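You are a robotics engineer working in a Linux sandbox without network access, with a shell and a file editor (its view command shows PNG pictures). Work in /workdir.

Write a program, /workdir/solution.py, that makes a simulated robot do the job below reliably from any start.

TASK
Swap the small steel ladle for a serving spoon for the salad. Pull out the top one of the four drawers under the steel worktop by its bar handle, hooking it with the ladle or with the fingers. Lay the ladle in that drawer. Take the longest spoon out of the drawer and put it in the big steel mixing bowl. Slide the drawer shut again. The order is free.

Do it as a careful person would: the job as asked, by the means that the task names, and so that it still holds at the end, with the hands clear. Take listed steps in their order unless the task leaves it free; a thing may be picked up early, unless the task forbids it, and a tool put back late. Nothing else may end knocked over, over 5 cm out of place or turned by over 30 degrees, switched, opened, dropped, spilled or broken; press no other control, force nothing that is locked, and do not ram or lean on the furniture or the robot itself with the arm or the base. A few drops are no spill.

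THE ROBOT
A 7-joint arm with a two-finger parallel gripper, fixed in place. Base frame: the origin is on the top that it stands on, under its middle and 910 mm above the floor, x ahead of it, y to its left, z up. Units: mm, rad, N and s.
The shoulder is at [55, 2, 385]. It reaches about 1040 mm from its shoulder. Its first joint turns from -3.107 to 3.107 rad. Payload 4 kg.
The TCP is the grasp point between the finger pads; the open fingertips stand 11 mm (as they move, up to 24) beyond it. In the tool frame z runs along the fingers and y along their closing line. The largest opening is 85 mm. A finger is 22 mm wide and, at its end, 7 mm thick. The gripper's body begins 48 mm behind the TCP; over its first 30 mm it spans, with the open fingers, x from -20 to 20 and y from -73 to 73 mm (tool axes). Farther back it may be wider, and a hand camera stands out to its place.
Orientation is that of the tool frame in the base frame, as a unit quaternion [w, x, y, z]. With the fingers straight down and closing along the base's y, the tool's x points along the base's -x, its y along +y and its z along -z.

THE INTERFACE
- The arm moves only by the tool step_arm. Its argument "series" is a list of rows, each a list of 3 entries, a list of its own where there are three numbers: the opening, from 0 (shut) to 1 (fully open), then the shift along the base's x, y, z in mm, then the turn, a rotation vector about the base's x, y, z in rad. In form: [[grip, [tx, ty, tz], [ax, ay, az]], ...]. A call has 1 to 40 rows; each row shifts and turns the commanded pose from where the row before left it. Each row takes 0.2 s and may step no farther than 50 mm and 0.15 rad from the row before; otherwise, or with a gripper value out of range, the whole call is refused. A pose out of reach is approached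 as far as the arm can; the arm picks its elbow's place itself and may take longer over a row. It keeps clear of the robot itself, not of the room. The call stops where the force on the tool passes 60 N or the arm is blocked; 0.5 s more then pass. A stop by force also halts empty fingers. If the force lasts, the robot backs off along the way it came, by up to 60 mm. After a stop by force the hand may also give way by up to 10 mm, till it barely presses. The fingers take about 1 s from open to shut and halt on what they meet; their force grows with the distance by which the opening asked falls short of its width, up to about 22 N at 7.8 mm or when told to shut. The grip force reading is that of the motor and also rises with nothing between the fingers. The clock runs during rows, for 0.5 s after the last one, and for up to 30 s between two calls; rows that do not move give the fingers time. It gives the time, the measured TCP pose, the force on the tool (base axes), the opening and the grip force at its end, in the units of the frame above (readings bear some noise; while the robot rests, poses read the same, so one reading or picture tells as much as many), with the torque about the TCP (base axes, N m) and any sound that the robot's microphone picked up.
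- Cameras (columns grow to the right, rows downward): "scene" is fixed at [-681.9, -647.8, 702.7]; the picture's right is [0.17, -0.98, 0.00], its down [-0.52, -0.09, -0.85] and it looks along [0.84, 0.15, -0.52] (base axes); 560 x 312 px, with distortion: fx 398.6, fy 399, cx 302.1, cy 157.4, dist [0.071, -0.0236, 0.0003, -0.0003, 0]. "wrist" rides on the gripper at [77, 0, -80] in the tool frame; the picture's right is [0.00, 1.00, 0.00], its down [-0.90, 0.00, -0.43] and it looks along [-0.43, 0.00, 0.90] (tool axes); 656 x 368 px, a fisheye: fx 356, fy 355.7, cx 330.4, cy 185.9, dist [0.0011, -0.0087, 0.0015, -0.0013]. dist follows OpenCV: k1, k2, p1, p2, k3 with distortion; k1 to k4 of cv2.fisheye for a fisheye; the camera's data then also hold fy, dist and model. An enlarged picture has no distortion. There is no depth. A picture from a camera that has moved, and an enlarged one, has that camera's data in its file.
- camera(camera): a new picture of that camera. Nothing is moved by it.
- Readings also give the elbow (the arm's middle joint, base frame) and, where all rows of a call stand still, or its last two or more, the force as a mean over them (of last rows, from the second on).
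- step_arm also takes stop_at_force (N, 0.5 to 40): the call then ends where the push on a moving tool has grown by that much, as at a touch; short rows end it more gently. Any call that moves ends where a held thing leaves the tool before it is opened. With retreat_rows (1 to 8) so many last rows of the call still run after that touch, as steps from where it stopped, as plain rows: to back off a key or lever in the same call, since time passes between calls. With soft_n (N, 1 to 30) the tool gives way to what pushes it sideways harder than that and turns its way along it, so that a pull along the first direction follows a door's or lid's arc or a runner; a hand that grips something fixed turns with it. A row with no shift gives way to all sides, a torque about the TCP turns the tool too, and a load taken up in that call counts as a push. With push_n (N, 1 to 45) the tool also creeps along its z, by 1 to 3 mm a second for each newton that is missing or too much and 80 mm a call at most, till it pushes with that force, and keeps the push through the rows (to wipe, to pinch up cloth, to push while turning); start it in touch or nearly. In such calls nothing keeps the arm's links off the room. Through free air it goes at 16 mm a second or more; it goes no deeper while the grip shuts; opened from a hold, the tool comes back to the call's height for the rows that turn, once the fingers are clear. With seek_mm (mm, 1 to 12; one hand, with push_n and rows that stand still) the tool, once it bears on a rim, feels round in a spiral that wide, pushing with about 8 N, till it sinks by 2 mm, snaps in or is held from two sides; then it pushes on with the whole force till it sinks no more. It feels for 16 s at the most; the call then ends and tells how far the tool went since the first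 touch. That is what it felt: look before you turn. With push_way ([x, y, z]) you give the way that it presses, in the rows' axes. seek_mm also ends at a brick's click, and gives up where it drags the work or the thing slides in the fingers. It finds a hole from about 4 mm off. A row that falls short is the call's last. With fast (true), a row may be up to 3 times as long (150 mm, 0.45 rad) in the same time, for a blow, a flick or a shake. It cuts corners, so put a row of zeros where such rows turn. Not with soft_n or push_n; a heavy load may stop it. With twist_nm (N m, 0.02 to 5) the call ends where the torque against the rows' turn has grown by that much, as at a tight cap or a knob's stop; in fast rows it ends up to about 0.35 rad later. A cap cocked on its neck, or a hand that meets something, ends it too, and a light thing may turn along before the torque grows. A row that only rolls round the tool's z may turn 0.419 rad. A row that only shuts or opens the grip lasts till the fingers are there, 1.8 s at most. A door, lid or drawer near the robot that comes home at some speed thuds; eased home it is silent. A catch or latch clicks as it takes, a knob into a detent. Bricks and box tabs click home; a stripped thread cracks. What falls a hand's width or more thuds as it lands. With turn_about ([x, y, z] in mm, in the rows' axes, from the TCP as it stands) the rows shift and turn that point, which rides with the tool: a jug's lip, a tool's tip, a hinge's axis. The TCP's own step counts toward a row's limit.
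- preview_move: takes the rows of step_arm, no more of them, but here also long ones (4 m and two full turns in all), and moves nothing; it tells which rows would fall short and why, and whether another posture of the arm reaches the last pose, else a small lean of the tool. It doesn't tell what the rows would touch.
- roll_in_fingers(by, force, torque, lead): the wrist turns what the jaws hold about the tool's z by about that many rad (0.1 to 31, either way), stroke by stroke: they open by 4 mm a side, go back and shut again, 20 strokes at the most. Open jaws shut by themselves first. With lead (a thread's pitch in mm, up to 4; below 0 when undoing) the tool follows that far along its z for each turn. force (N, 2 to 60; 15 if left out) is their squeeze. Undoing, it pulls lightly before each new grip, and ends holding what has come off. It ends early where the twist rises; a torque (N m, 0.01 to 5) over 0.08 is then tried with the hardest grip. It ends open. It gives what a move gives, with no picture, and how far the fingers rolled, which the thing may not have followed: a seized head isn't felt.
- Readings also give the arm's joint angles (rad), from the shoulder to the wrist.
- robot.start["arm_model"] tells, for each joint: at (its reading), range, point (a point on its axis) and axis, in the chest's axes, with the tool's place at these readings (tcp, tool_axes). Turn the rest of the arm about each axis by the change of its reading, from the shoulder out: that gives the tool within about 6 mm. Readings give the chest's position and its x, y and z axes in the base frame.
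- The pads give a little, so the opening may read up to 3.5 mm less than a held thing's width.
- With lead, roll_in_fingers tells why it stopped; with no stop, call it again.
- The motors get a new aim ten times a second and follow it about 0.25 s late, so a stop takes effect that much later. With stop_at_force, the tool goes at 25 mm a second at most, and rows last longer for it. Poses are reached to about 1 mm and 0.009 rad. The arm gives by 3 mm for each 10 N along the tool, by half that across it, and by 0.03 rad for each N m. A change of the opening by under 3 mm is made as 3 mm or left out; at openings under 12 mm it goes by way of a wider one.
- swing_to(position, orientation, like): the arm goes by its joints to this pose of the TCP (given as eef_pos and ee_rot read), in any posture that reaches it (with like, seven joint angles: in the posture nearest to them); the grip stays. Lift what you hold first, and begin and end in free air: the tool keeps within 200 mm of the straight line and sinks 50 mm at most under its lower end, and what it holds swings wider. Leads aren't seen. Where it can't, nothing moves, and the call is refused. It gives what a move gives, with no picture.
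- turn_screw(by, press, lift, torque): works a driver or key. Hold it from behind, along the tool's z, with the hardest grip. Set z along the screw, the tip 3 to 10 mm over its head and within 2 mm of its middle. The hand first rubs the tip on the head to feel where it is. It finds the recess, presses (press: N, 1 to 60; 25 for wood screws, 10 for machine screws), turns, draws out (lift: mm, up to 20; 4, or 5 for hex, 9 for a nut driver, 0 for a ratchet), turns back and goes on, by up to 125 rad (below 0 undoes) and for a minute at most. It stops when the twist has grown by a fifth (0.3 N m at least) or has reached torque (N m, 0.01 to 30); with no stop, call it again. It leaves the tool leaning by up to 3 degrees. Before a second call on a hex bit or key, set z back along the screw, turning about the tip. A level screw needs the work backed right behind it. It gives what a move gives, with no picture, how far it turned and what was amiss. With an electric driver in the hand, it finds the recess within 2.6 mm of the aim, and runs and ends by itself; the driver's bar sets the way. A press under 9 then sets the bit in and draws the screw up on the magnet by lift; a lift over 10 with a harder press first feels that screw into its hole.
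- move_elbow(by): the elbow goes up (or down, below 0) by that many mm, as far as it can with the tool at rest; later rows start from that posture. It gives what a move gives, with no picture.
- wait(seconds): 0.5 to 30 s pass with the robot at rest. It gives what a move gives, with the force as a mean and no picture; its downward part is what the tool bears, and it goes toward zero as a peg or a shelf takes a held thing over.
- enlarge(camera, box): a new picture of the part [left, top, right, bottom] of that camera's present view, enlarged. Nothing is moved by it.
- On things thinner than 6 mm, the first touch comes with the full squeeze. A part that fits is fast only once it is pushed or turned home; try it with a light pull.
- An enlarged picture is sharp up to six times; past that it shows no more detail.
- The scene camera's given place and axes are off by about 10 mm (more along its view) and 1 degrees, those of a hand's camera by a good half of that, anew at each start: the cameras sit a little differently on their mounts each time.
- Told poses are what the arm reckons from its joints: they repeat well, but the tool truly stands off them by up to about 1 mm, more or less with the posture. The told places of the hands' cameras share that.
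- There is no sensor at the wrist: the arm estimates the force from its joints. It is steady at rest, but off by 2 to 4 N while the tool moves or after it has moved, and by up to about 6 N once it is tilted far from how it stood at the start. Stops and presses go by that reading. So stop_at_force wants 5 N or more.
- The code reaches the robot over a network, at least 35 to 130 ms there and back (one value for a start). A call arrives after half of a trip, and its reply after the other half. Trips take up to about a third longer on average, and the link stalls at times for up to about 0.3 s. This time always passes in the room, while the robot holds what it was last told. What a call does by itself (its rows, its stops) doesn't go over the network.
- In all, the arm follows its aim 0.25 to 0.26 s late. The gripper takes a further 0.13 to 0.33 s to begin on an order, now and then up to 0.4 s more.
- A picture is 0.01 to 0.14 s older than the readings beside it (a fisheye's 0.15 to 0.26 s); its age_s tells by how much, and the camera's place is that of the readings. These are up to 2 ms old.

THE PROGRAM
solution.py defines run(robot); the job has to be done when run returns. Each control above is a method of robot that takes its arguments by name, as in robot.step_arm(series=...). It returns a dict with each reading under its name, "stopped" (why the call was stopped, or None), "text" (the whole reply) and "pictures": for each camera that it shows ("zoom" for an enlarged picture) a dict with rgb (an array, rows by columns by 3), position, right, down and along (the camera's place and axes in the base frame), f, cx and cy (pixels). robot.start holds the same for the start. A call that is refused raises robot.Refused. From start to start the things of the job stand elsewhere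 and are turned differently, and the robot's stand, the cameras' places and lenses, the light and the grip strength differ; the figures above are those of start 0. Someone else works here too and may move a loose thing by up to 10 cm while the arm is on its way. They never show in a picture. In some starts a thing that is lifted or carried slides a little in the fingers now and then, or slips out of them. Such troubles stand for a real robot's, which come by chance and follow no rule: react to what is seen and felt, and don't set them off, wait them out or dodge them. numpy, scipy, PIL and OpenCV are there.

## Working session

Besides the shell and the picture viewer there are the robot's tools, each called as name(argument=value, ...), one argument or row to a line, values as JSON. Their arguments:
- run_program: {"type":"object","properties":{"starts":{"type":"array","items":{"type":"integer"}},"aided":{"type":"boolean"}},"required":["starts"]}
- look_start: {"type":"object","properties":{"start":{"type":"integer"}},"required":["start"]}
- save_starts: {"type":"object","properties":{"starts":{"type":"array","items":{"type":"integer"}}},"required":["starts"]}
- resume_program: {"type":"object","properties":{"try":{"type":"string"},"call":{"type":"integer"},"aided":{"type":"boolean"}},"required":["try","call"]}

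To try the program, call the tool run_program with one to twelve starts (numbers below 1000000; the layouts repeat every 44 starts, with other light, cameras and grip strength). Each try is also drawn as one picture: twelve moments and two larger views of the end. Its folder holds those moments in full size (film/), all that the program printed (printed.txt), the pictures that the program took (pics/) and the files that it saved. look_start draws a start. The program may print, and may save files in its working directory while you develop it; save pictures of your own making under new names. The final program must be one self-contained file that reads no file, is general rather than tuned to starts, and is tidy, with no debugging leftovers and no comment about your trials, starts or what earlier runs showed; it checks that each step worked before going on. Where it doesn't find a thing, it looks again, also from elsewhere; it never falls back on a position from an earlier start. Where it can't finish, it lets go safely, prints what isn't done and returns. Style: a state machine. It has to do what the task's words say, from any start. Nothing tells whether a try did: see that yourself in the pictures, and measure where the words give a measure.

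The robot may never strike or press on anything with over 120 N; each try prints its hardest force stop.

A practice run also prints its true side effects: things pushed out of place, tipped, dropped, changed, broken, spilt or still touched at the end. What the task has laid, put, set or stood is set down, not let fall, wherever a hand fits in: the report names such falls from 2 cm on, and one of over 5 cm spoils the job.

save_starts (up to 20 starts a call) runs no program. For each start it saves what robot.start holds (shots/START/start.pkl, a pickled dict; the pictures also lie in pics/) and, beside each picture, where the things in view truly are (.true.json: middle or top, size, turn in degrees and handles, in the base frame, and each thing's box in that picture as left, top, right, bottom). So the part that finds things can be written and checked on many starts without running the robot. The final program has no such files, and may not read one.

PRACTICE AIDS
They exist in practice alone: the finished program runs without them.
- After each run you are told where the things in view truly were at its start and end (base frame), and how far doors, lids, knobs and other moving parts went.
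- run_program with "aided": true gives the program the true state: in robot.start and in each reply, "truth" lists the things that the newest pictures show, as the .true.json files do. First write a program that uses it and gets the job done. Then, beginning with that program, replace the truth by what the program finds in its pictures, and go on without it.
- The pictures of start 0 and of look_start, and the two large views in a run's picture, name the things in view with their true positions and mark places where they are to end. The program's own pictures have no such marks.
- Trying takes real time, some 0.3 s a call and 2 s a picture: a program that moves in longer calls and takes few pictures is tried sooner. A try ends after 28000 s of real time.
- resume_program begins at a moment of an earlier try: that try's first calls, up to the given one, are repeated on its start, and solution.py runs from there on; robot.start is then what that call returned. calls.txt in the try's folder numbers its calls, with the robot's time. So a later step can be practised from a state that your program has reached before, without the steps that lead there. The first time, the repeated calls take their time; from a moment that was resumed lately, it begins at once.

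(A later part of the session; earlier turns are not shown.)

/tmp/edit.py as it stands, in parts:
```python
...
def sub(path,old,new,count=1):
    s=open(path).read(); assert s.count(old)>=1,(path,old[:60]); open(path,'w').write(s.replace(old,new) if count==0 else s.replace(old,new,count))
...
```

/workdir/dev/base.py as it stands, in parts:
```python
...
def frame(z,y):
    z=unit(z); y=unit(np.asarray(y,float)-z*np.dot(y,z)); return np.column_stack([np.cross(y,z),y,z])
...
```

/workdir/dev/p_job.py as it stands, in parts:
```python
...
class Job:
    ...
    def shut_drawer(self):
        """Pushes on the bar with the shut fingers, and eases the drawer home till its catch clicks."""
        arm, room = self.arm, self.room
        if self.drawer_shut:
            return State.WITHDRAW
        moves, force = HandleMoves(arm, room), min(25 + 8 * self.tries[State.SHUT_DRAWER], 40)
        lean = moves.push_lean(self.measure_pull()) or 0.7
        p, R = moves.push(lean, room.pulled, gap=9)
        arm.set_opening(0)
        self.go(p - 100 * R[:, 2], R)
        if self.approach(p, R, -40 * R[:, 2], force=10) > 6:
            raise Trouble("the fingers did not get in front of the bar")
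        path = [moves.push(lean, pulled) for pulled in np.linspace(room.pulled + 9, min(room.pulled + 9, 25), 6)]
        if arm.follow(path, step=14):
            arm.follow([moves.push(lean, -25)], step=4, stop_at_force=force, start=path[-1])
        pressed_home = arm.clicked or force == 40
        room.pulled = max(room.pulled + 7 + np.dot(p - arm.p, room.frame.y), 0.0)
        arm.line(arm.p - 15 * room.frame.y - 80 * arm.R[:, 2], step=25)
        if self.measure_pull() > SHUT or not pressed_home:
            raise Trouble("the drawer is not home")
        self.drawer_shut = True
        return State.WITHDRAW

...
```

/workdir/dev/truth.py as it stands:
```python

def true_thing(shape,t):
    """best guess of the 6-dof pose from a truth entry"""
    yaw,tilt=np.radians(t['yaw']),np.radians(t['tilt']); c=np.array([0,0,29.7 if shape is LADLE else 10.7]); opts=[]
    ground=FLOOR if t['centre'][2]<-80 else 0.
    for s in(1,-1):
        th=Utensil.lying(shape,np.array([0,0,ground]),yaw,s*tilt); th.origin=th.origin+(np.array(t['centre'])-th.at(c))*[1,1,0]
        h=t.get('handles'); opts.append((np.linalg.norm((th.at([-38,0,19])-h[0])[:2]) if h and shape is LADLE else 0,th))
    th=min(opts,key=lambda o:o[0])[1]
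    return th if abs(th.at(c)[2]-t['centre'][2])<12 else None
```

```bash
cd /workdir; cat dev/p_plan.py
```

```text
# ---------------------------------------------------------------- the things and the room

class Shape:
    """A utensil as it lies on its back: u runs towards its head, v across it and z up from the top.

    The handle has rows of u, half width and z. The head is its rim, shrunk by some scale at each depth.
    grips are the u at which to take it and rolls the ways in which it may lie, the likely ones first. It rolls by
    most_roll at the most, and each radian of roll counts by roll_cost against what a picture shows.
    """

    def __init__(self, name, handle, end, rim, inward, rings, grips, rolls, most_roll, roll_cost):
        self.name, self.handle, self.rim, self.inward = name, np.array(handle, float), rim, np.array(inward, float)
        self.grips, self.rolls, self.most_roll, self.roll_cost = np.array(grips, float), rolls, most_roll, roll_cost
        middle = (rim.min(axis=0) + rim.max(axis=0)) / 2
        self.head = np.vstack([middle + scale * (rim - middle) + depth * self.inward for depth, scale in rings])
        sides = self.sides(np.linspace(*self.handle[[0, -1], 0], 14))
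        self.points = np.vstack([*sides, end, self.head[::max(len(rim) // 12, 1)]])
        self.tips = np.array([self.spine(self.handle[0, 0]), middle])

    def half_width(self, u):
        return np.interp(u, *self.handle[:, :2].T)

    def spine(self, u):
        return np.stack([u, 0 * u, np.interp(u, *self.handle[:, ::2].T)], axis=-1)

    def sides(self, u, toward=UP):
        """The handle's two edges as seen from this way; its cross section is an oval, 2.5 mm thick."""
        radii = np.column_stack([0 * u, self.half_width(u), 0 * u + 1.25])
        stretched = radii * [0, toward[2], -toward[1]]
        edge = radii * stretched / (np.linalg.norm(stretched, axis=1, keepdims=True) + 1e-9)
        return [self.spine(u) + side * edge for side in (1, -1)]


def circle(centre, normal, radius):
    angles = np.linspace(0, 2 * np.pi, 49)
    return centre + radius * np.column_stack([np.cos(angles), np.sin(angles)]) @ axes_from(normal, [1, 0, 0])[:, :2].T


def mirrored(half):
    """The closed curve made of this half and its mirror image."""
    half = np.array(half, float)
    return np.vstack([half, half[::-1] * [1, -1, 1], half[:1]])


LADLE = Shape("ladle", [(-90, 9.4, 27.6), (-50, 6.8, 19.4), (10, 5, 6.4), (36, 4.4, 2.7), (62, 5.2, 1.2)],
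              end=mirrored([(-100, 9, 16), (-78, 8, 0)]), rim=circle([73.7, 0, 29.8], [-0.961, 0, 0.276], 28.3),
              inward=(0.961, 0, -0.276), rings=((0, 1), (10, 0.95), (17, 0.87), (22, 0.75), (24.4, 0.62)),
              grips=(-15, -35, -55), rolls=((0,), (0.7, -0.7), (1.4, -1.4, 2.2, -2.2, 3.14)),
              most_roll=np.inf, roll_cost=0.02)
SPOON = Shape("spoon", [(-131, 6, 2), (-121, 8.1, 2.3), (-99, 7.5, 2.6), (-49, 6.1, 8), (0, 3.8, 15.5), (30, 3.2, 18.5),
                        (53, 4.8, 17)], end=mirrored([(-132, 4, 0), (-112, 8, 0)]),
              rim=mirrored([(55.4, 5.4, 14.5), (59, 12.3, 14.4), (63.8, 18.3, 14.2), (70.7, 23.8, 14.3),
                            (80.5, 28.2, 14.5), (92.4, 29.3, 14.8), (104, 27.7, 15.2), (116, 23.3, 15.9),
                            (127, 16.6, 16.1), (135.2, 8, 16.4)]),
              inward=(0, 0, -1), rings=((0, 1), (7, 0.7), (12.5, 0.42), (15, 0.05)),
              grips=(12, -28, 28, -8, -48, -68), rolls=((0,), (0.28, -0.28)), most_roll=0.38, roll_cost=0.1)


class Utensil:
    """A shape at a place."""

    def __init__(self, shape, origin, axes):
        self.shape, self.origin, self.axes = shape, np.asarray(origin, float), axes

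    @classmethod
    def lying(cls, shape, place, bearing, roll=0.0):
        """At rest on a level top, the middle of its handle over this place and its head towards this bearing."""
        rolled = turn([1, 0, 0], roll)
        points = shape.points @ rolled.T
        a, b = (part[part[:, 2].argmin()] for part in (points[points[:, 0] < 0], points[points[:, 0] > 0]))
        axes = turn(UP, bearing) @ turn([0, 1, 0], np.arctan2(b[2] - a[2], b[0] - a[0])) @ rolled
        return cls(shape, place - axes @ shape.spine(0.0) * [1, 1, 0] - (shape.points @ axes[2]).min() * UP, axes)

    def at(self, local):
        return self.origin + np.asarray(local) @ self.axes.T

    def ends(self):
        """The end of the handle and the middle of the head."""
        return self.at(self.shape.tips)

    def rest(self):
        """The place, bearing and roll of a lying utensil."""
        place = np.append(self.at(self.shape.spine(0.0))[:2], self.at(self.shape.points)[:, 2].min())
        return place, np.arctan2(self.axes[1, 0], self.axes[0, 0]), np.arctan2(*self.axes[2, 1:])

    def ground(self):
        """The height of the top that a lying utensil is on: the drawer's floor or the worktop."""
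        return FLOOR if self.origin[2] < FLOOR / 2 else 0.0

    def in_tool(self, p, R):
        return Utensil(self.shape, R.T @ (self.origin - p), R.T @ self.axes)

    def carried(self, p, R):
        """Where a utensil given in tool axes is while the tool is at this pose."""
        return Utensil(self.shape, p + R @ self.origin, R @ self.axes)

    def tool_pose(self, goal):
        """The tool pose that brings a utensil given in tool axes to goal."""
        R = goal.axes @ self.axes.T
        return goal.origin - R @ self.origin, R


class Bowl:
    """The mixing bowl: the middle of its foot, and its axes, since it may stand a little tilted on something."""

    def __init__(self, place, tilt=(0.0, 0.0)):
        self.foot = np.array([place[0], place[1], 40 * np.hypot(*tilt)])
        self.axes = Rotation.from_rotvec([*tilt, 0]).as_matrix()
        self.top = self.foot + BOWL_HEIGHT * self.axes[:, 2]

    def holding(self, thing, bearing):
        """A thing given in the bowl's axes, turned round in the bowl to this bearing."""
        return thing.carried(self.foot, self.axes @ turn(UP, bearing))


BOWL_RADIUS, BOWL_HEIGHT = 129.0, 125.0
BOWL_OVERHANG = 75.0        # how far its rim stands out over its foot
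BOWL_PROFILE = np.array([(0, 4), (55, 4), (80, 20), (100, 45), (114, 80), (123, 122), (130, 124)], float)
FLOOR, WALL_TOP, HALF_WIDTH, FRONT_WALL, BACK_WALL = -150.0, -73.0, 254.0, 74.0, 560.0      # inside the shut top drawer
BAR_HEIGHT, DRAWER_PITCH = -113.0, 144.0
EDGE = 18.0                 # the worktop's edge, behind the shut drawer's bar
SHUT, UNLATCHED, FULL_PULL = 6.0, 120.0, 472.0      # how far the drawer is out
COLUMN_RADIUS = 65.0        # the arm's own foot
HANDLE_OPENING = 32.0
PICK_OPENING = 36.0
CLOSING_STEPS = (PICK_OPENING, 27.0, 20.0)
HOVER = 130.0
SAG = 35.0                  # how far a held thing may come to hang out of place


class Room:
    """What is known of the furniture and the things, and how clear of it all the hand is."""

    def __init__(self, arm):
        self.arm = arm
        self.frame = None           # its origin lies over the middle of the shut drawer's handle
        self.pulled = 0.0
        self.bowl = None
        self.ladle = None
        self.spoon_in_bowl = None
        self.first_floor_map = None     # the drawer's floor before the ladle was first lifted

    def drawer_floor(self):
        """Two opposite corners of the drawer's floor."""
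        return np.array([(-HALF_WIDTH, FRONT_WALL - self.pulled), (HALF_WIDTH, BACK_WALL - self.pulled)])

    def boxes(self):
        """Worktop, cabinets under and over it, the drawer's front and walls, and other things on the top."""
        out = self.pulled
        return [((-2000, EDGE, -40), (2000, 900, 0)),
                ((-2000, 40, -900), (-HALF_WIDTH, 900, -40)),
                ((HALF_WIDTH, 40, -900), (2000, 900, -40)),
                ((-290, 40, -900), (290, 900, -160)),
                ((-290, 55, -62), (290, 900, -40)),
                ((-2000, 430, 580), (2000, 900, 1300)),
                ((-290, 40 - out, -190), (290, 59 - out, -43)),
                ((-270, 40 - out, -190), (270, FRONT_WALL - out, WALL_TOP)),
                ((-270, 40 - out, -190), (-HALF_WIDTH, 40, WALL_TOP)),
                ((HALF_WIDTH, 40 - out, -190), (270, 40, WALL_TOP)),
                ((-270, BACK_WALL - out, -190), (270, 900, WALL_TOP)),
                ((-2000, -20, 0), (2000, 900, 135)) if self.bowl is None else ((-2000, 400, 0), (2000, 900, 320))]

    def gaps(self, points, resting):
        """The distance of each point from the room; resting points may touch what things lie on."""
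        local = self.frame.local(points)
        gaps = [box_distance(local, low, high) for low, high in self.boxes()]
        gaps[0] = np.where(resting & (local[:, 1] > EDGE) & (local[:, 2] > -10), np.inf, gaps[0])
        gaps.append(np.where(resting | (local[:, 1] < 40 - self.pulled), np.inf, local[:, 2] - FLOOR))
        gaps.append(segment_distance(points, self.arm.shoulder * [1, 1, 0], self.arm.shoulder) - COLUMN_RADIUS)
        if self.bowl is not None:
            x, y, z = ((points - self.bowl.foot) @ self.bowl.axes).T
            section = np.column_stack([np.hypot(x, y), z])
            gaps += [segment_distance(section, a, b) - 3 for a, b in zip(BOWL_PROFILE, BOWL_PROFILE[1:])]
        if self.spoon_in_bowl is not None:
            gaps.append(segment_distance(points, *self.spoon_in_bowl.ends()) - 15)
        return np.min(gaps, axis=0)

    def clearance(self, p, R, opening, held=None):
        """The gap between the room and the hand with what it holds."""
        centres, radii = self.arm.balls(p, R, opening)
        gap = (self.gaps(centres, radii < 5.5) - radii).min()
        if held is not None:
            gap = min(gap, self.gaps(held.carried(p, R).at(held.shape.points), np.array(True)).min())
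        return float(gap)

    def clear(self, poses, opening, gap, held=None):
        """Whether the hand with what it holds keeps this gap all along the straight moves through these poses."""
        return all(self.clearance(*pose, opening, held) > gap for pose in itertools.chain(poses, between(poses, 8)))

    def headroom(self, p, R, opening, held=None):
        """The height of the hand and what it holds over the worktop, where other things may stand."""
        centres, radii = hand_balls(p, R, opening)
        points = centres - radii[:, None] * UP
        if held is not None:
            points = np.vstack([points, held.carried(p, R).at(held.shape.points)])
        local = self.frame.local(points)
        return local[local[:, 1] > EDGE, 2].min(initial=np.inf)

    def berth(self, p, R, opening, held=None):
        """The gap from the hand and what it holds to the bowl, which, if empty, may by now stand 100 mm aside."""
        if self.bowl is None:
            return np.inf
        centres, radii = hand_balls(p, R, opening)
        if held is not None:
            points = held.carried(p, R).at(held.shape.points)
            centres, radii = np.vstack([centres, points]), np.append(radii, np.full(len(points), SAG))
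        x, y, z = (centres - self.bowl.top).T
        beside = np.maximum(np.hypot(x, y) - BOWL_RADIUS - 100 * (self.spoon_in_bowl is None),
                            EDGE - BOWL_OVERHANG - self.frame.local(centres)[:, 1])
        return (np.where((beside > 0) & (z > 0), np.hypot(beside, z), np.maximum(beside, z)) - radii).min()


# ---------------------------------------------------------------- planning

class HandleMoves:
    """Tool poses at the drawer's bar. slope turns the tool about the bar, lean tips it along the bar."""

    def __init__(self, arm, room):
        self.arm, self.room = arm, room
        self.side = np.sign(np.dot(room.frame.origin - arm.shoulder, room.frame.x))

    def way(self, lean, slope):
        frame = self.room.frame
        return frame.x * self.side * np.sin(lean) + (frame.y * np.sin(slope) - UP * np.cos(slope)) * np.cos(lean)

    def bar(self, offset, pulled):
        return self.room.frame.at(-offset * self.side, -pulled, BAR_HEIGHT)

    def pinch(self, lean, slope, pulled):
        """The bar between the pads, the upper finger behind it."""
        z = self.way(lean, slope)
        return self.bar(25, pulled) - 8 * z, axes_from(z, self.room.frame.x * self.side)

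    def hook(self, pulled, gap=0.0):
        """The shut fingers between the bar and the drawer's front."""
        R = axes_from(self.way(0.45, np.interp(pulled, (140, 240), (0.3, 0.05))), -self.room.frame.y)
        return self.bar(52, pulled) - (17 + gap) * R[:, 0] - 11 * R[:, 2], R

    def push(self, lean, pulled, gap=0.0):
        """The shut fingers against the bar's outer side."""
        R = axes_from(self.way(lean, np.interp(pulled, (120, 320), (0.45, 0.0))), -self.room.frame.y)
        return self.bar(78, pulled) + (17 + gap) * R[:, 0] - 8 * R[:, 2], R

    def pinch_angles(self, pulled):
        """The most upright pinch that clears the worktop and stays in reach up to pulled."""
        for lean, slope in itertools.product(np.radians(np.arange(25, 56, 5)), np.radians(np.arange(40, 76, 2.5))):
            p, R = self.pinch(lean, slope, self.room.pulled)
            if (self.room.clearance(p, R, HANDLE_OPENING) > 6
                    and self.arm.reaches((p - 100 * R[:, 2], R), (p, R), self.pinch(lean, slope, pulled))):
                return lean, slope
        raise Trouble("the drawer's handle is out of reach")

    def push_lean(self, pulled):
        """The most upright push that is in reach from a drawer this far out till it is shut, or None."""
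        return next((lean for lean in (0.35, 0.52, 0.7) if self.arm.reaches(
            *(self.push(lean, out, gap=9) for out in np.linspace(pulled, -20, 8)), spare=4)), None)

    def longest_pull(self):
        """How far the drawer can be drawn out and still be pushed back."""
        return next(pulled for pulled in np.arange(FULL_PULL, -1, -4)
                    if pulled == 0 or self.arm.reaches(self.hook(pulled), spare=4) and self.push_lean(pulled + 3))


def grasps(arm, room, thing, grips, spare):
    """Grasps across a handle with the fingertips spare mm over the top that it lies on.

    grips are pairs of a place on the handle and its cost. Cheap, upright and roomy grasps come first.
    """
    shape, (place, bearing, _), options, tight = thing.shape, thing.rest(), [], []
    way, head = heading(bearing), thing.at(shape.head)
    for pitch, roll, camera_side in itertools.product(np.arange(-44, 45, 4), np.arange(-44, 45, 4), (1, -1)):
        R = axes_from(turn(way, np.radians(roll)) @ turn(np.cross(UP, way), np.radians(pitch)) @ -UP, way * camera_side)
        cost = (abs(pitch) + 2.2 * abs(roll) + (shape is SPOON and camera_side == 1) * 40
                - 4 * np.dot(R[:, 0], level(place)))
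        options += [(cost + more, u, R) for u, more in grips]
    for _, u, R in sorted(options, key=lambda option: option[0]):
        p = thing.at(shape.spine(u)) - 12 * R[:, 2]
        if not arm.reaches((p, R)):
            continue
        lowest = min(lowest_point(p, R, opening) for opening in (CLOSING_STEPS[-1], 8))
        p = p + R[:, 2] * (place[2] + spare - lowest) / R[2, 2]
        deepest = max(np.dot(thing.at(side[0]) - p, R[:, 2]) for side in shape.sides(np.array([u])))
        way_out = retreat(p, R, HOVER)
        if (deepest < tip_reach(8) - 4.5 and room.clear(way_out, PICK_OPENING, 4)
                and min(hand_gap(p - back * R[:, 2], R, PICK_OPENING, head) for back in (0, 15, 30, 45)) > 4
                and arm.reaches(*way_out[::-1], (p + 50 * UP, R))):
            if room.clear(way_out, PICK_OPENING, 8):
                yield p, R
            else:
                tight.append((p, R))
    yield from tight


def plan_lift(arm, room, held, p, R, height):
    """Tool poses that raise a held thing from where it lay, drawing it from under the worktop or the bowl first."""
    frame, start = room.frame, min(room.clearance(p, R, 12, held), 8) - 1
    slanting = ((p + 35 * UP - out * frame.y, R) for out in (0, 15, 30))
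    loose = next((pose for pose in slanting if room.clear([(p, R), pose], 12, start, held)), None)
    if loose is None:
        return None
    for out, aside, tip in sorted(itertools.product(np.arange(-20, 221, 20), (0, -30, 30, -70, 70), (0, 0.25, -0.25)),
                                  key=lambda option: abs(option[0]) + 2 * abs(option[1]) + 200 * abs(option[2])):
        free = (loose[0] + 100 * abs(tip) * UP - out * frame.y + aside * frame.x, turn(frame.x, tip) @ R)
        if room.clearance(*free, 12, held) > 10:
            top = (arm.raised(*free, height), free[1])
            if (top[0] is not None and arm.reaches((p, R), free, top, spare=4)
                    and room.clear([top, free], 12, 10, held) and room.clear([free, loose], 12, start, held)):
                return [loose, free, top]
    return None


@functools.lru_cache(maxsize=None)
def leaning_spoon(lean, roll, skew=0.0):
    """The spoon in a bowl at the origin: its handle just over the rim at +x, its head just over the inner wall."""
    axes = turn(UP, np.pi + skew) @ turn([0, 1, 0], lean) @ turn([1, 0, 0], roll)
    origins = [BOWL_RADIUS - 4, 0, BOWL_HEIGHT + 4] - SPOON.spine(np.arange(-125.0, 20)) @ axes.T
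    x, y, z = np.moveaxis(origins[:, None] + SPOON.head @ axes.T, -1, 0)
    return Utensil(SPOON, origins[np.argmax(np.all(z > np.interp(np.hypot(x, y), *BOWL_PROFILE.T) + 2, axis=1))], axes)


def plan_lean(arm, room, held):
    """The tool pose that leans the spoon in the bowl with its handle out of the way, or None."""
    options, bearings = [], np.arange(0, 2 * np.pi, 0.175)
    for lean, roll, bearing in itertools.product((0.67, 0.78), (0, 0.17, -0.17, 0.35, -0.35), bearings):
        goal = room.bowl.holding(leaning_spoon(lean, roll), bearing)
        p, R = held.tool_pose(goal)
        joints, end = arm.posture(p, R, spare=4), goal.ends()[0]
        depth = room.frame.local(end)[1]
        if joints is None or depth > 370 or np.hypot(*(end - arm.shoulder)[:2]) < 140:
            continue
        near_ladle = 0 if room.ladle is None else max(260 - np.hypot(*(end - room.ladle.origin)[:2]), 0)
        strain = (0.5 * abs(joints[4]) + np.interp(abs(joints[6]), (2, 2.65, 2.9), (0, 1.3, 6))
                  + max(0.8 - joints[3], 0) + 3 * max(0.6 - joints[5], 0))
        options.append((12 * lean + 4 * abs(roll) + strain + (max(EDGE + 100 - depth, 0) + near_ladle) / 60, p, R))
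    for _, p, R in sorted(options, key=lambda option: option[0]):
        way = [(p + 160 * UP, R), *retreat(p, R, 110)]
        if arm.reaches(*way, spare=4) and room.clear(way, 30, 7):
            return p, R
    return None


def plan_lay(arm, room, thing, held, floor_map):
    """The tool pose that lays a thing, turned as little as can be, on a roomy part of the drawer's floor; or None."""
    frame, options, (_, bearing_now, roll_now) = room.frame, [], thing.rest()
    fingers = (grid((-11, 12, 22), (-25, 26, 50), (15, 16)) - held.origin) @ held.axes
    places = grid((-230, 231, 10), (FRONT_WALL + 16 - room.pulled, EDGE - 20, 10), (FLOOR, FLOOR + 1))
    places = frame.origin + places @ frame.axes.T
    for bearing, more_roll in itertools.product(np.arctan2(frame.x[1], frame.x[0]) + np.radians(np.arange(0, 360, 15)),
                                                (0, 0.25, -0.25, 0.5, -0.5)):
        lying = Utensil.lying(held.shape, np.zeros(3), bearing, roll_now + more_roll)
        p, R = held.tool_pose(lying)
        drop = max(2 - lowest_point(p, R, PICK_OPENING), 0)
        footprint = lying.at(np.vstack([held.shape.points, fingers]))
        gaps = floor_map.gap(frame.local(places[:, None] + footprint)[..., :2]).min(axis=1)
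        cost = 3 * np.arccos(np.cos(bearing - bearing_now)) + 30 * abs(more_roll) + drop
        options += [(cost - min(gaps[i], 40) - gaps[i] / 10, places[i] + p + drop * UP, R)
                    for i in np.flatnonzero((gaps > 4) & (drop < 10) & arm.spans(places + p, R))]
    for _, p, R in sorted(options, key=lambda option: option[0]):
        way_in, way_out = [(p + (130 - p[2]) * UP, R), (p + 20 * UP, R)], retreat(p, R, 120)
        if (arm.reaches(*between(way_in, 25), *way_out) and room.clear(way_out, PICK_OPENING, 4)
                and room.clear(way_in, PICK_OPENING, 10, held)):
            return p, R
    return None


# A way to draw a thing along: the tool's pose and opening at the thing, its shift and its axes after that, its way off.
Drag = collections.namedtuple("Drag", "p R opening shift last_R away")


def plan_fetch(arm, room, thing):
    """The longest drag of a thing on the worktop, towards the robot or else away from the bowl; or None.

    The head is between the fingers. A hand at full stretch rights itself on the way, lest the wrist go straight.
    """
    head, handle = thing.at(thing.shape.head), thing.at(thing.shape.spine(np.arange(-80.0, 50, 5)))
    middle, from_edge = (head.min(axis=0) + head.max(axis=0)) / 2, room.frame.local(thing.ends())[:, 1].min() - EDGE
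    ways = [way for way in (level(arm.shoulder - middle), level(thing.origin - room.bowl.foot))
            if np.ptp(head @ np.cross(UP, way)) < 68]
    drags = ((100, 0), (70, 0), (45, 0), (60, 0.15), (60, 0.25), (25, 0), (30, 0.25))
    for way, (length, righting), lean, (back, up), camera_side in itertools.product(
            ways, drags, np.arange(0, 1.1, 0.02), ((6, 0), (14, 0), (10, 10)), (-1, 1)):
        R, last_R = (axes_from(-UP * np.cos(a) - way * np.sin(a), camera_side * way) for a in (lean, lean - righting))
        p = middle - back * R[:, 2] + up * UP
        poses = [(p + 80 * UP, R), (p, R), (p + length * way, last_R), (p + length * way + 80 * UP, last_R)]
        if (-length * np.dot(way, room.frame.y) < max(from_edge - 15, 5) and arm.reaches(*poses, spare=4)
                and lowest_point(p, R, 30) > 1.5 and hand_gap(p, R, FULL_OPENING, np.vstack([head, handle])) > 4
                and room.clear(poses, FULL_OPENING, 6)
                and room.clearance(p + length * way, R, FULL_OPENING, thing.in_tool(p, R)) > 8):
            return Drag(p, R, FULL_OPENING, length * way, last_R, 80 * UP)
    return None


def plan_draw(arm, room, thing):
    """A drag lengthwise out from under the worktop, with the handle between the fingers; or None."""
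    way = heading(thing.rest()[1])
    outward = -np.dot(way, room.frame.y)
    if abs(outward) < 0.7 or room.frame.local(thing.ends())[:, 1].max() < EDGE:
        return None
    shift = 70 * np.sign(outward) * way + 2 * UP
    for p, R in itertools.islice(grasps(arm, room, thing, [(u, abs(u - 12) / 4) for u in thing.shape.grips], 3.5), 40):
        poses = [(p, R), *retreat(p + shift, R, HOVER)]
        if arm.reaches(*poses) and room.clearance(*poses[1], 12, thing.in_tool(p, R)) > 4 and room.clear(poses, 28, 4):
            return Drag(p, R, 28.0, shift, R, -HOVER * R[:, 2])
    return None


def plan_rake(arm, room, thing):
    """A drag into the open part of the drawer, with the shut fingertips behind the handle or in the head; or None."""
    frame, shape, options, (place, bearing, _) = room.frame, thing.shape, [], thing.rest()
    local = frame.local(place)[:2]
    to_open = frame.axes[:, :2] @ (np.clip(local, (-120, FRONT_WALL + 100 - room.pulled), (120, -80)) - local)
    way = heading(bearing + np.pi / 2)
    if abs(np.dot(way, to_open)) < 10:
        return None
    way *= np.sign(np.dot(way, to_open))
    spots = [(abs(u) / 60 + (24 - behind) / 4, thing.at(shape.spine(u)), behind)
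             for u in np.linspace(12, shape.handle[0, 0] + 15, 4) for behind in (24, 16)]
    if np.dot(thing.axes[2], shape.inward) < -0.7:
        spots.append((0.3, thing.ends()[1], 0))
    for back, aside, spin in grid((0, 1.3, 0.2), (-0.9, 1, 0.3), (0, 6.2, np.pi / 12)):
        z = unit(aside * np.cross(UP, way) - back * way - UP)
        R = turn(z, spin) @ axes_from(z, way)
        options += [(cost + back + abs(aside), spot - behind * np.hypot(1, back) * way, R)
                    for cost, spot, behind in spots]
    for _, spot, R in sorted(options, key=lambda option: option[0]):
        p = spot + R[:, 2] * (max(spot[2] - 10, FLOOR + 1.5) - lowest_point(spot, R, 0)) / R[2, 2]
        poses = retreat(p, R, HOVER)[::-1] + retreat(p + 45 * way, R, HOVER)
        centres, radii = hand_balls(p, R, 0)
        over_others = np.all((centres[:, 2] - radii)[radii > 6.5] > FLOOR + 24)
        if over_others and arm.reaches(*poses) and room.clear(poses, 0, 7):
            return Drag(p, R, 0.0, 45 * way, R, -HOVER * R[:, 2])
    return None


def plan_view(arm, room, target, distance, way=-UP):
    """A tool pose from which the hand camera looks at target as nearly this way as it can."""
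    out, options = level(target - arm.shoulder), []
    for lean, spin in itertools.product((0, 0.2, -0.2, 0.4, -0.4, 0.65, 0.9, 1.2), np.radians(np.arange(0, 360, 20))):
        along = unit(unit(way) + lean * out)
        p, R = camera_pose(target - distance * along, along, turn(along, spin) @ axes_from(along, UP + out)[:, 0])
        joints = arm.posture(p, R)
        if joints is not None:
            options.append((8 * abs(lean) + 0.6 * abs(joints[4]) + 0.25 * abs(joints[6] - arm.joints[6])
                            + 2 * max(0.7 - joints[5], 0) + max(1 - room.berth(p, R, FULL_OPENING) / 20, 0), p, R))
    for _, p, R in sorted(options, key=lambda option: option[0]):
        if room.clearance(p, R, FULL_OPENING) > 30 and room.headroom(p, R, FULL_OPENING) > 90:
            return p, R
    return None


# A way to a pose: the place to rise to, the arch of the way across, and the place to come down from.
Route = collections.namedtuple("Route", "start arch goal")


def plan_route(arm, room, p, R, held=None):
    """The lowest roomy route to a pose, else the roomiest; or None.

    Close to its ends a way may be about as tight as they are.
    """
    def gaps(poses):
        measures = room.clearance, room.headroom, room.berth
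        return np.array([[measure(*pose, arm.opening, held) for measure in measures] for pose in poses])

    if not arm.reaches((p, R), spare=2) or room.clearance(p, R, arm.opening, held) < 0:
        return None
    ends, routes = [(arm.p, arm.R), (p, R)], []
    at_ends = gaps(ends) - 3
    for arch, height in itertools.product((0.0, 0.3), (-np.inf, 60, 130, 200, 270, 340, 410)):
        start, goal = (arm.raised(*end, height) for end in ends)
        if start is None or goal is None:
            continue
        first = arm.posture(start, arm.R, spare=4) if start[2] > arm.p[2] else arm.joints
        across = [arm.tool_pose(joints) for joints in joint_path(first, arm.posture(goal, R, spare=2), arch, 16)]
        poses = list(between([ends[0], (start, arm.R), *across, ends[1]], 15))
        on_way = gaps(poses)
        if np.all(on_way > np.minimum(at_ends.min(axis=0), (10, 60, -np.inf))):
            from_ends = np.array([[[pose_distance(pose, end)] for end in ends] for pose in poses])
            wanted = np.minimum((at_ends + 0.25 * from_ends).min(axis=1), (25, 90, 25))
            lack = np.maximum(wanted - on_way, 0).sum(axis=0) @ (3, 1, 1)
            routes.append((lack + 10 * len(routes), Route(start, arch, goal)))
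            if lack < 10:
                break
    return min(routes, key=lambda route: route[0])[1] if routes else None
```

```bash
cd /workdir; cat dev/p_motion.py; cat dev/head.txt; cat dev/build.sh; cat /tmp/mc0.txt | tail -n 20
```

```text
import collections
import contextlib
import copy
import enum
import functools
import itertools

import cv2
import numpy as np
from scipy import ndimage, optimize
from scipy.spatial.transform import Rotation

UP = np.array([0.0, 0.0, 1.0])
FULL_OPENING = 85.0
EMPTY = 0.8                 # shut fingers that read less than this hold nothing
JOINT_AXES = (UP, (0, 1, 0), -UP, (0, 1, 0), -UP, (0, 1, 0), -UP)
CAMERA_PLACE = np.array([77.0, 0.0, -80.2])
CAMERA_AXES = np.array([[0.0, -0.9025, -0.4307], [1.0, 0.0, 0.0], [0.0, -0.4307, 0.9025]])


class Trouble(Exception):
    """A step did not work."""


class OutOfReach(Trouble):
    """The arm cannot get to a pose."""


# ---------------------------------------------------------------- geometry

def unit(v):
    v = np.asarray(v, float)
    return v / np.linalg.norm(v)


def level(v):
    """The horizontal unit vector under v."""
    return unit([v[0], v[1], 0.0])


def heading(angle):
    return np.array([np.cos(angle), np.sin(angle), 0.0])


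def turn(axis, angle):
    return Rotation.from_rotvec(unit(axis) * angle).as_matrix()


def axes_from(z, x):
    """Right-handed axes with this z, and with x as near as it can be to the given one."""
    z = unit(z)
    x = unit(x - z * np.dot(x, z))
    return np.column_stack([x, np.cross(z, x), z])


def camera_pose(eye, along, top):
    """The tool pose in which the hand camera at eye looks that way over the fingers, its picture's top to top."""
    along = unit(along)
    down = unit(along * np.dot(top, along) - top)
    R = np.column_stack([np.cross(down, along), down, along]) @ turn([1, 0, 0], -0.13) @ CAMERA_AXES.T
    return eye - R @ CAMERA_PLACE, R


def pose_distance(a, b):
    """How far apart two poses are, with a turn counted at 100 mm a radian."""
    return np.linalg.norm(a[0] - b[0]) + 100 * np.arccos(np.clip((np.vdot(a[1], b[1]) - 1) / 2, -1, 1))


def between(poses, step):
    """Poses about step mm apart on the straight moves from each of the poses to the next."""
    for (p0, R0), (p, R) in zip(poses, poses[1:]):
        spin = Rotation.from_matrix(R @ R0.T).as_rotvec()
        count = int(max(np.linalg.norm(p - p0), 150 * np.linalg.norm(spin)) / step) + 1
        for share in np.arange(1, count + 1) / count:
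            yield p0 + share * (p - p0), Rotation.from_rotvec(share * spin).as_matrix() @ R0


def joint_path(first, last, arch, count):
    """So many postures on the way from first to last, with the arm raised at its shoulder by arch half way."""
    shares = np.arange(1, count + 1)[:, None] / count
    return first + shares * (last - first) - arch * (1 - np.abs(2 * shares - 1)) * np.eye(7)[1]


def retreat(p, R, distance):
    """A tool pose, and the pose this far back from it."""
    return [(p, R), (p - distance * R[:, 2], R)]


def grid(*ranges):
    """All combinations of values from these ranges, as rows."""
    return np.stack(np.meshgrid(*(np.arange(*r) for r in ranges), indexing="ij"), axis=-1).reshape(-1, len(ranges))


class Frame:
    """The counter's frame: x to the right along its edge, y into it, z up."""

    def __init__(self, origin, inward):
        self.origin = np.array([origin[0], origin[1], 0.0])
        self.y = level(inward)
        self.x = np.cross(self.y, UP)
        self.axes = np.column_stack([self.x, self.y, UP])

    def at(self, x, y, z):
        return self.origin + self.axes @ np.array([x, y, z], float)

    def local(self, points):
        return (np.asarray(points, float) - self.origin) @ self.axes


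# ---------------------------------------------------------------- the hand's shape

def tip_reach(opening):
    """How far the fingertips stand beyond the TCP."""
    return 24.0 - 13.0 * (opening / FULL_OPENING) ** 2


def hand_balls(p, R, opening):
    """Centres and radii of balls that outline fingers, gripper, camera and wrist."""
    half, tip = opening / 2, tip_reach(opening)
    share = opening / FULL_OPENING
    mirrored = [(7.5, half + 3.5, tip - 3.5, 3.5), (7, half + 5, tip - 20, 5), (13, half + 8, tip - 45, 6),
                (6, half + 25, tip - 51, 7), (4, half / 2 + 41, -47 - 17 * share, 7),
                (4, 56 + 6 * share, -64 - 23 * share, 7), (0, 20, -65, 19)]
    balls = [(sx * x, sy * y, z, r) for x, y, z, r in mirrored for sx in (-1, 1) for sy in (-1, 1)]
    balls += [(36 * np.cos(a), 36 * np.sin(a), -87, 6) for a in np.arange(12) * np.pi / 6]
    balls += [(x, y, z, 7) for x in (-46, 89) for y in (-10, 10) for z in (-88, -110)]
    balls += [(65, 0, z, 15) for z in (-96, -130, -175)]
    balls += [(0, 0, z, r) for z, r in ((-122, 42), (-165, 44), (-210, 46), (-260, 48), (-310, 52))]
    balls = np.array(balls, float)
    return p + balls[:, :3] @ R.T, balls[:, 3]


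def lowest_point(p, R, opening):
    centres, radii = hand_balls(p, R, opening)
    return (centres[:, 2] - radii).min()


def hand_gap(p, R, opening, points):
    centres, radii = hand_balls(p, R, opening)
    return (np.linalg.norm(centres - points[:, None], axis=2) - radii).min()


def box_distance(points, low, high):
    beyond = np.maximum(np.asarray(low) - points, points - np.asarray(high))
    return np.linalg.norm(np.maximum(beyond, 0), axis=1) + np.minimum(beyond.max(axis=1), 0)


def segment_distance(points, a, b):
    share = np.clip((points - a) @ (b - a) / np.dot(b - a, b - a), 0, 1)
    return np.linalg.norm(points - a - share[:, None] * (b - a), axis=1)


# ---------------------------------------------------------------- the arm

class Arm:
    """Moves the tool and keeps the newest readings."""

    def __init__(self, robot):
        self.robot = robot
        model = robot.start["arm_model"]
        points = np.array(model["point"])
        self.shoulder = np.array([*points[0, :2], points[1, 2]]) + robot.start["chest position"]
        self.upper = np.linalg.norm(points[3] - points[1])
        self.fore = np.linalg.norm(points[5] - points[3])
        self.hand = np.linalg.norm(np.array(model["tcp"]) - points[5])
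        self.limits = np.array(model["range"])
        self.grip = min(robot.start["opening"] / FULL_OPENING, 1.0)
        self.held = None        # the utensil between the fingers, in tool axes
        self.note(robot.start)

    def note(self, reply):
        w, x, y, z = reply["ee_rot"]
        self.p = np.array(reply["eef_pos"], float)
        self.R = Rotation.from_quat([x, y, z, w]).as_matrix()
        self.joints = np.array(reply["joint angles"])
        self.opening = reply["opening"]
        self.stopped = reply["stopped"]
        self.clicked = "heard: click" in reply["text"]
        if self.held is not None and self.opening < EMPTY:
            name, self.held = self.held.shape.name, None
            raise Trouble(f"the {name} has left the fingers")

    def spans(self, places, R, spare=10.0):
        """Whether the wrist is neither too far nor too near with the tool at each of these places."""
        wrists = places - self.hand * R[:, 2] - self.shoulder
        distances = np.linalg.norm(wrists, axis=-1)
        return (distances > 290) & (distances < self.upper + self.fore - spare) & (np.hypot(*wrists.T[:2]) > 150)

    def posture(self, p, R, spare=10.0):
        """Joint angles that reach the pose with the elbow up, or None. With less to spare, the wrist rolls farther."""
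        if not self.spans(p, R, spare):
            return None
        wrist = p - self.hand * R[:, 2] - self.shoulder
        distance = np.linalg.norm(wrist)
        bend = np.arccos((distance ** 2 - self.upper ** 2 - self.fore ** 2) / (2 * self.upper * self.fore))
        swing = np.arctan2(wrist[1], wrist[0])
        lean = (np.arctan2(np.hypot(*wrist[:2]), wrist[2])
                - np.arctan2(self.fore * np.sin(bend), self.upper + self.fore * np.cos(bend)))
        rest = (turn(UP, swing) @ turn([0, 1, 0], lean + bend)).T @ R @ np.diag([-1.0, -1.0, 1.0])
        joints = np.array([swing, lean, 0.0, bend, -np.arctan2(rest[1, 2], rest[0, 2]),
                           np.arccos(np.clip(rest[2, 2], -1, 1)), -np.arctan2(rest[2, 1], -rest[2, 0])])
        within = np.all(joints > self.limits[:, 0] + 0.1) and np.all(joints < self.limits[:, 1] - 0.1)
        at_ease = joints[5] > 0.25 and abs(joints[4]) < 2.4 and abs(joints[6]) < 3.0 - 0.035 * spare
        return joints if within and at_ease else None

    def reaches(self, *poses, spare=10.0):
        """Whether all these poses can be reached one after another without the wrist unwinding."""
        postures = [self.posture(p, R, spare) for p, R in poses]
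        return (all(q is not None for q in postures)
                and all(np.abs(a - b).max() < 1.5 for a, b in zip(postures, postures[1:])))

    def raised(self, p, R, height):
        """The point over p at this height or more, drawn in towards the robot as far as the reach demands; or None."""
        if p[2] >= height:
            return p
        points = (p + (height - p[2]) * UP - back * level(p - self.shoulder) for back in range(0, 201, 25))
        return next((point for point in points if self.reaches((point, R), spare=5)), None)

    def balls(self, p, R, opening):
        """Centres and radii of balls that outline the hand and, with the elbow up, the forearm."""
        centres, radii = hand_balls(p, R, opening)
        wrist = p - self.hand * R[:, 2]
        distance, way = np.linalg.norm(wrist - self.shoulder), unit(wrist - self.shoulder)
        along = min((distance ** 2 + self.upper ** 2 - self.fore ** 2) / (2 * distance), self.upper)
        elbow = self.shoulder + along * way + np.sqrt(max(self.upper ** 2 - along ** 2, 0)) * axes_from(way, UP)[:, 0]
        shares = np.linspace(0.15, 1, 6)
        return np.vstack([centres, wrist + np.outer(shares, elbow - wrist)]), np.append(radii, 50 + 20 * shares)

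    def tool_pose(self, joints):
        p, R = self.shoulder, np.eye(3)
        for axis, angle, length in zip(JOINT_AXES, joints, (0, self.upper, 0, self.fore, 0, self.hand, 0)):
            R = R @ turn(axis, angle)
            p = p + length * R[:, 2]
        return p, R @ np.diag([-1.0, -1.0, 1.0])

    def follow(self, poses, step=40.0, start=None, **options):
        """Goes through the poses on straight lines; True if nothing stopped it.

        A tool under load stands off its commanded pose: start then gives that pose.
        """
        rows, (p0, R0) = [], start or (self.p, self.R)
        for p, R in poses:
            shift, spin = p - p0, Rotation.from_matrix(R @ R0.T).as_rotvec()
            count = int(max(np.linalg.norm(shift) / step, np.linalg.norm(spin) / min(0.13, step / 200))) + 1
            rows += [[self.grip, (shift / count).tolist(), (spin / count).tolist()]] * count
            p0, R0 = p, R
        rows += [[self.grip, [0, 0, 0], [0, 0, 0]]] * 2
        for first in range(0, len(rows), 40):
            self.note(self.robot.step_arm(series=rows[first:first + 40], **options))
            if self.stopped:
                return False
        return True

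    def miss(self, p, R):
        return pose_distance((self.p, self.R), (p, R))

    def check_free(self):
        if self.stopped:
            raise Trouble("the arm met something on its way")

    def line(self, p, R=None, step=40.0):
        """A straight move through free air."""
        R = self.R if R is None else R
        for allowed in (3, 6):
            if self.miss(p, R) > allowed:
                self.follow([(p, R)], step)
                self.check_free()
        if self.miss(p, R) > 6:
            raise OutOfReach("the arm fell short of its aim")

    def travel(self, p, R, arch=0.0):
        """A move through free air; a long one goes by the joints, since on a straight line the elbow may swing out."""
        goal = self.posture(p, R, spare=2.0)
        if goal is None:
            raise OutOfReach("a pose is out of reach")
        change = np.abs(goal - self.joints)
        if change.max() > 0.3 or arch:
            count = 1 + int(max(change[:6].max() / 0.7, change[6] / 1.3))
            for joints in joint_path(self.joints, goal, arch, count + count % 2 * (arch > 0)):
                self.swing(joints)
        self.line(p, R)

    def swing(self, joints):
        p, R = self.tool_pose(joints)
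        x, y, z, w = Rotation.from_matrix(R).as_quat()
        try:
            self.note(self.robot.swing_to(position=p.tolist(), orientation=[w, x, y, z], like=joints.tolist()))
        except self.robot.Refused:
            self.follow([(p, R)])
        self.check_free()

    def set_opening(self, opening):
        self.grip = float(np.clip(opening / FULL_OPENING, 0, 1))
        self.note(self.robot.step_arm(series=[[self.grip, [0, 0, 0], [0, 0, 0]]]))
        return self.opening
"""Swaps the small ladle on the worktop for the longest spoon in the top drawer.

A state machine (Job) finds the counter, the drawer, the bowl and the utensils by matching their outlines to
pictures of the hand camera. It opens the drawer by its bar, leans the spoon in the mixing bowl, lays the ladle on a
free part of the drawer's floor and shuts the drawer. Every state checks its result; after trouble the hand gets
clear, looks again and tries anew. Units are mm, rad and N; a tool pose is a place p and axes R in the base frame.
"""
#!/bin/bash
# usage: build.sh truth|shadow|real|final
cd /workdir
if [ "$1" = final ]; then cat dev/head.txt dev/p_motion.py dev/p_plan.py dev/p_see.py dev/p_job.py | grep -v '^ *NOTE' > solution.py
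else (cat dev/p_motion.py dev/p_plan.py dev/p_see.py dev/p_job.py; echo "MODE='$1'"; cat dev/truth.py dev/wrap.py) > solution.py; fi
python -c "compile(open('solution.py').read(),'s','exec')"
(4, 4) ok [(100, 30)] r end/head [1058.  897.] head-out 169 roll 0.6 bowl 445 grasps 0 3
(21, 3) ok [(100, 20)] r end/head [1007.  845.] head-out 168 roll 0.6 bowl 663 grasps 0 4
```

```bash
cd /workdir; pkill -f mc.py; cat dev/edit.py | head -30; python - <<'E'
exec(open('dev/edit.py').read())
sub(J, """        pressed_home = arm.clicked or force == 40
        room.pulled = max(room.pulled + 7 + np.dot(p - arm.p, room.frame.y), 0.0)
""", """        pressed_home = arm.clicked or force == 40
        room.pulled = 0.0 if arm.clicked else max(room.pulled + 7 + np.dot(p - arm.p, room.frame.y), 0.0)
""")
E
grep -n "pressed_home" -A1 dev/p_job.py; ls runs | grep 056; sed -n 150,185p runs/056_start644/calls.txt | cut -c1-220
```

```text
import re
def sub(path,old,new,count=1):
    s=open(path).read(); assert s.count(old)>=1,(path,old[:60]); open(path,'w').write(s.replace(old,new) if count==0 else s.replace(old,new,count))
def repl_def(path,name,new,indent=''):
    """replace a top-level def/class (or a method with indent) by new text"""
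    s=open(path).read()
    m=re.search(rf'^({indent}@[^\n]*\n)*{indent}(def|class) {name}\b.*?(?=^\n{{{2 if not indent else 1},}}{indent}\S|^\n\n\S|\Z)',s,re.S|re.M); assert m,name
    new=new.strip('\n')+'\n' if new.strip() else ''
    rest=s[m.end():]
    if not new: rest=rest.lstrip('\n')
    open(path,'w').write(s[:m.start()]+new+rest)
S,P,J,M=(f'/workdir/dev/p_{n}.py' for n in('see','plan','job','motion'))
497:        pressed_home = arm.clicked or force == 40
498-        room.pulled = 0.0 if arm.clicked else max(room.pulled + 7 + np.dot(p - arm.p, room.frame.y), 0.0)
--
500:        if self.measure_pull() > SHUT or not pressed_home:
501-            raise Trouble("the drawer is not home")
056_start616
056_start617
056_start620
056_start621
056_start633
056_start634
056_start639
056_start641
056_start644
056_start645
056_start654
056_start657
150 273.1 s wait
151 273.2 s enlarge
152 279.3 s step_arm
153 281.5 s swing_to
154 283.6 s swing_to
155 284.3 s step_arm
156 285.9 s step_arm
157 289.2 s step_arm
158 290.4 s step_arm
159 291.5 s step_arm
160 292.6 s step_arm
161 293.8 s step_arm
162 295.1 s step_arm
163 297.1 s step_arm
164 298.6 s step_arm
165 301.2 s step_arm
166 305.6 s swing_to
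167 309.1 s swing_to
168 312.7 s swing_to
169 316.2 s swing_to
170 318.0 s step_arm
171 320.7 s step_arm
172 323.1 s step_arm
173 324.4 s step_arm
174 326.4 s step_arm
175 330.9 s swing_to
176 335.1 s swing_to
177 339.2 s swing_to
178 343.4 s swing_to
179 344.9 s step_arm
180 346.0 s wait
181 346.0 s enlarge
182 351.5 s swing_to
183 355.4 s swing_to
184 356.5 s wait
185 356.5 s enlarge
```

```bash
cd /workdir; cat > solution.py <<'E'
def run(robot):
    r = robot.camera(camera='scene')
    for t in r['truth']:
        s = str(t)
        if 'bowl' in s[:80]:
            print(s[:300])
    print(robot.start['eef_pos'], robot.start['joint angles'])
E
```

```text
(no output)
```

resume_program(
  try="056_start644",
  call=169,
  aided=true,
)

```text
start 644: the program ran to its end; ended at 317 s after 1 calls; force stops 0; side effects: sauce ladle is still touched; picture: runs/057_start644/film.png
truly, at the start (base frame, mm): top drawer middle [-77.0, 600.0, -131.0], slid to 0.0 (shut 0.0, open 475.0); sauce ladle middle [24.0, 898.0, 30.0], turned -16.0 degrees; steel mixing bowl middle [51.0, 571.0, 63.0], turned -89.0 degrees; toaster oven temperature dial middle [-273.0, 471.0, 192.0], turned to 0.0 degrees (shut 0.0, open 270.0); toaster oven timer dial middle [-273.0, 471.0, 94.0], turned to 0.0 degrees (shut 0.0, open 270.0); toaster oven door middle [-287.0, 251.0, 143.0], turned to -0.0 degrees (shut 0.0, open 88.0); tongs middle [-251.0, 550.0, 15.0], turned -179.0 degrees; toaster oven middle [-447.0, 290.0, 130.0], turned 90.0 degrees
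truly, at the end (base frame, mm): top drawer middle [377.0, 600.0, -131.0], slid to 454.1 (shut 0.0, open 475.0); sauce ladle middle [207.0, 504.0, 258.0], turned 104.0 degrees; top drawer inside top [311.0, 600.0, -150.0], turned 90.0 degrees; serving spoon middle [-10.0, 569.0, 85.0], turned 1.0 degrees; steel mixing bowl middle [51.0, 571.0, 63.0], turned -89.0 degrees; fork middle [393.0, 506.0, -139.0], turned -180.0 degrees; fork middle [401.0, 442.0, -139.0], turned 178.0 degrees; soup spoon middle [401.0, 570.0, -140.0], turned -178.0 degrees
truly, parts that move: top drawer slides from 0 (shut) to 475 (open) mm: 0 at the start, 0 to 454.1 on the way, 454.1 at the end; toaster oven temperature dial turns from 0 (shut) to 270 (open) degrees: 0 at the start, 0 to 0 on the way, 0 at the end; toaster oven timer dial turns from 0 (shut) to 270 (open) degrees: 0 at the start, 0 to 0 on the way, 0 at the end; toaster oven door turns from 0 (shut) to 88 (open) degrees: -0 at the start, -0 to -0 on the way, -0 at the end; second drawer slides from 0 (shut) to 475 (open) mm: 0 at the start, 0 to 0 on the way, 0 at the end; third drawer slides from 0 (shut) to 475 (open) mm: 0 at the start, 0 to 0 on the way, 0 at the end
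{'name': 'steel mixing bowl', 'centre': [51.0, 571.0, 63.0], 'size': [260.0, 256.0, 125.0], 'yaw': -89.0, 'tilt': 0, 'foot_top_z': [0.0, 125.0]}
[233.2, 457.3, 270.5] [1.103, 0.86, 0.028, 1.075, -0.199, 1.639, -2.555]
```

resume_program(
  try="056_start644",
  call=174,
  aided=true,
)

```text
start 644: the program ran to its end; ended at 327 s after 1 calls; force stops 0; side effects: none; picture: runs/058_start644/film.png
truly, at the start (base frame, mm): top drawer middle [-77.0, 600.0, -131.0], slid to 0.0 (shut 0.0, open 475.0); sauce ladle middle [24.0, 898.0, 30.0], turned -16.0 degrees; steel mixing bowl middle [51.0, 571.0, 63.0], turned -89.0 degrees; toaster oven temperature dial middle [-273.0, 471.0, 192.0], turned to 0.0 degrees (shut 0.0, open 270.0); toaster oven timer dial middle [-273.0, 471.0, 94.0], turned to 0.0 degrees (shut 0.0, open 270.0); toaster oven door middle [-287.0, 251.0, 143.0], turned to -0.0 degrees (shut 0.0, open 88.0); tongs middle [-251.0, 550.0, 15.0], turned -179.0 degrees; toaster oven middle [-447.0, 290.0, 130.0], turned 90.0 degrees
truly, at the end (base frame, mm): top drawer middle [377.0, 600.0, -131.0], slid to 454.1 (shut 0.0, open 475.0); sauce ladle middle [214.0, 509.0, -125.0], turned 94.0 degrees; top drawer inside top [311.0, 600.0, -150.0], turned 90.0 degrees; serving spoon middle [-12.0, 560.0, 84.0], turned 6.0 degrees; steel mixing bowl middle [46.0, 568.0, 63.0], turned -85.0 degrees; fork middle [393.0, 506.0, -139.0], turned -180.0 degrees; fork middle [401.0, 442.0, -139.0], turned 178.0 degrees; soup spoon middle [401.0, 570.0, -140.0], turned -178.0 degrees; soup spoon middle [393.0, 634.0, -140.0], turned 178.0 degrees; honey dipper middle [393.0, 762.0, -138.0], turned -178.0 degrees; second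 drawer middle [-77.0, 600.0, -275.0], slid to 0.0 (shut 0.0, open 475.0)
truly, parts that move: top drawer slides from 0 (shut) to 475 (open) mm: 0 at the start, 0 to 454.1 on the way, 454.1 at the end; toaster oven temperature dial turns from 0 (shut) to 270 (open) degrees: 0 at the start, 0 to 0 on the way, 0 at the end; toaster oven timer dial turns from 0 (shut) to 270 (open) degrees: 0 at the start, 0 to 0 on the way, 0 at the end; toaster oven door turns from 0 (shut) to 88 (open) degrees: -0 at the start, -0 to -0 on the way, -0 at the end; second drawer slides from 0 (shut) to 475 (open) mm: 0 at the start, 0 to 0 on the way, 0 at the end
{'name': 'steel mixing bowl', 'centre': [46.0, 568.0, 63.0], 'size': [260.0, 256.0, 125.0], 'yaw': -85.0, 'tilt': 0, 'foot_top_z': [0.0, 125.0]}
[273.2, 488.8, -20.0] [1.068, 1.407, 0.031, 0.843, -0.209, 1.337, -2.473]
```

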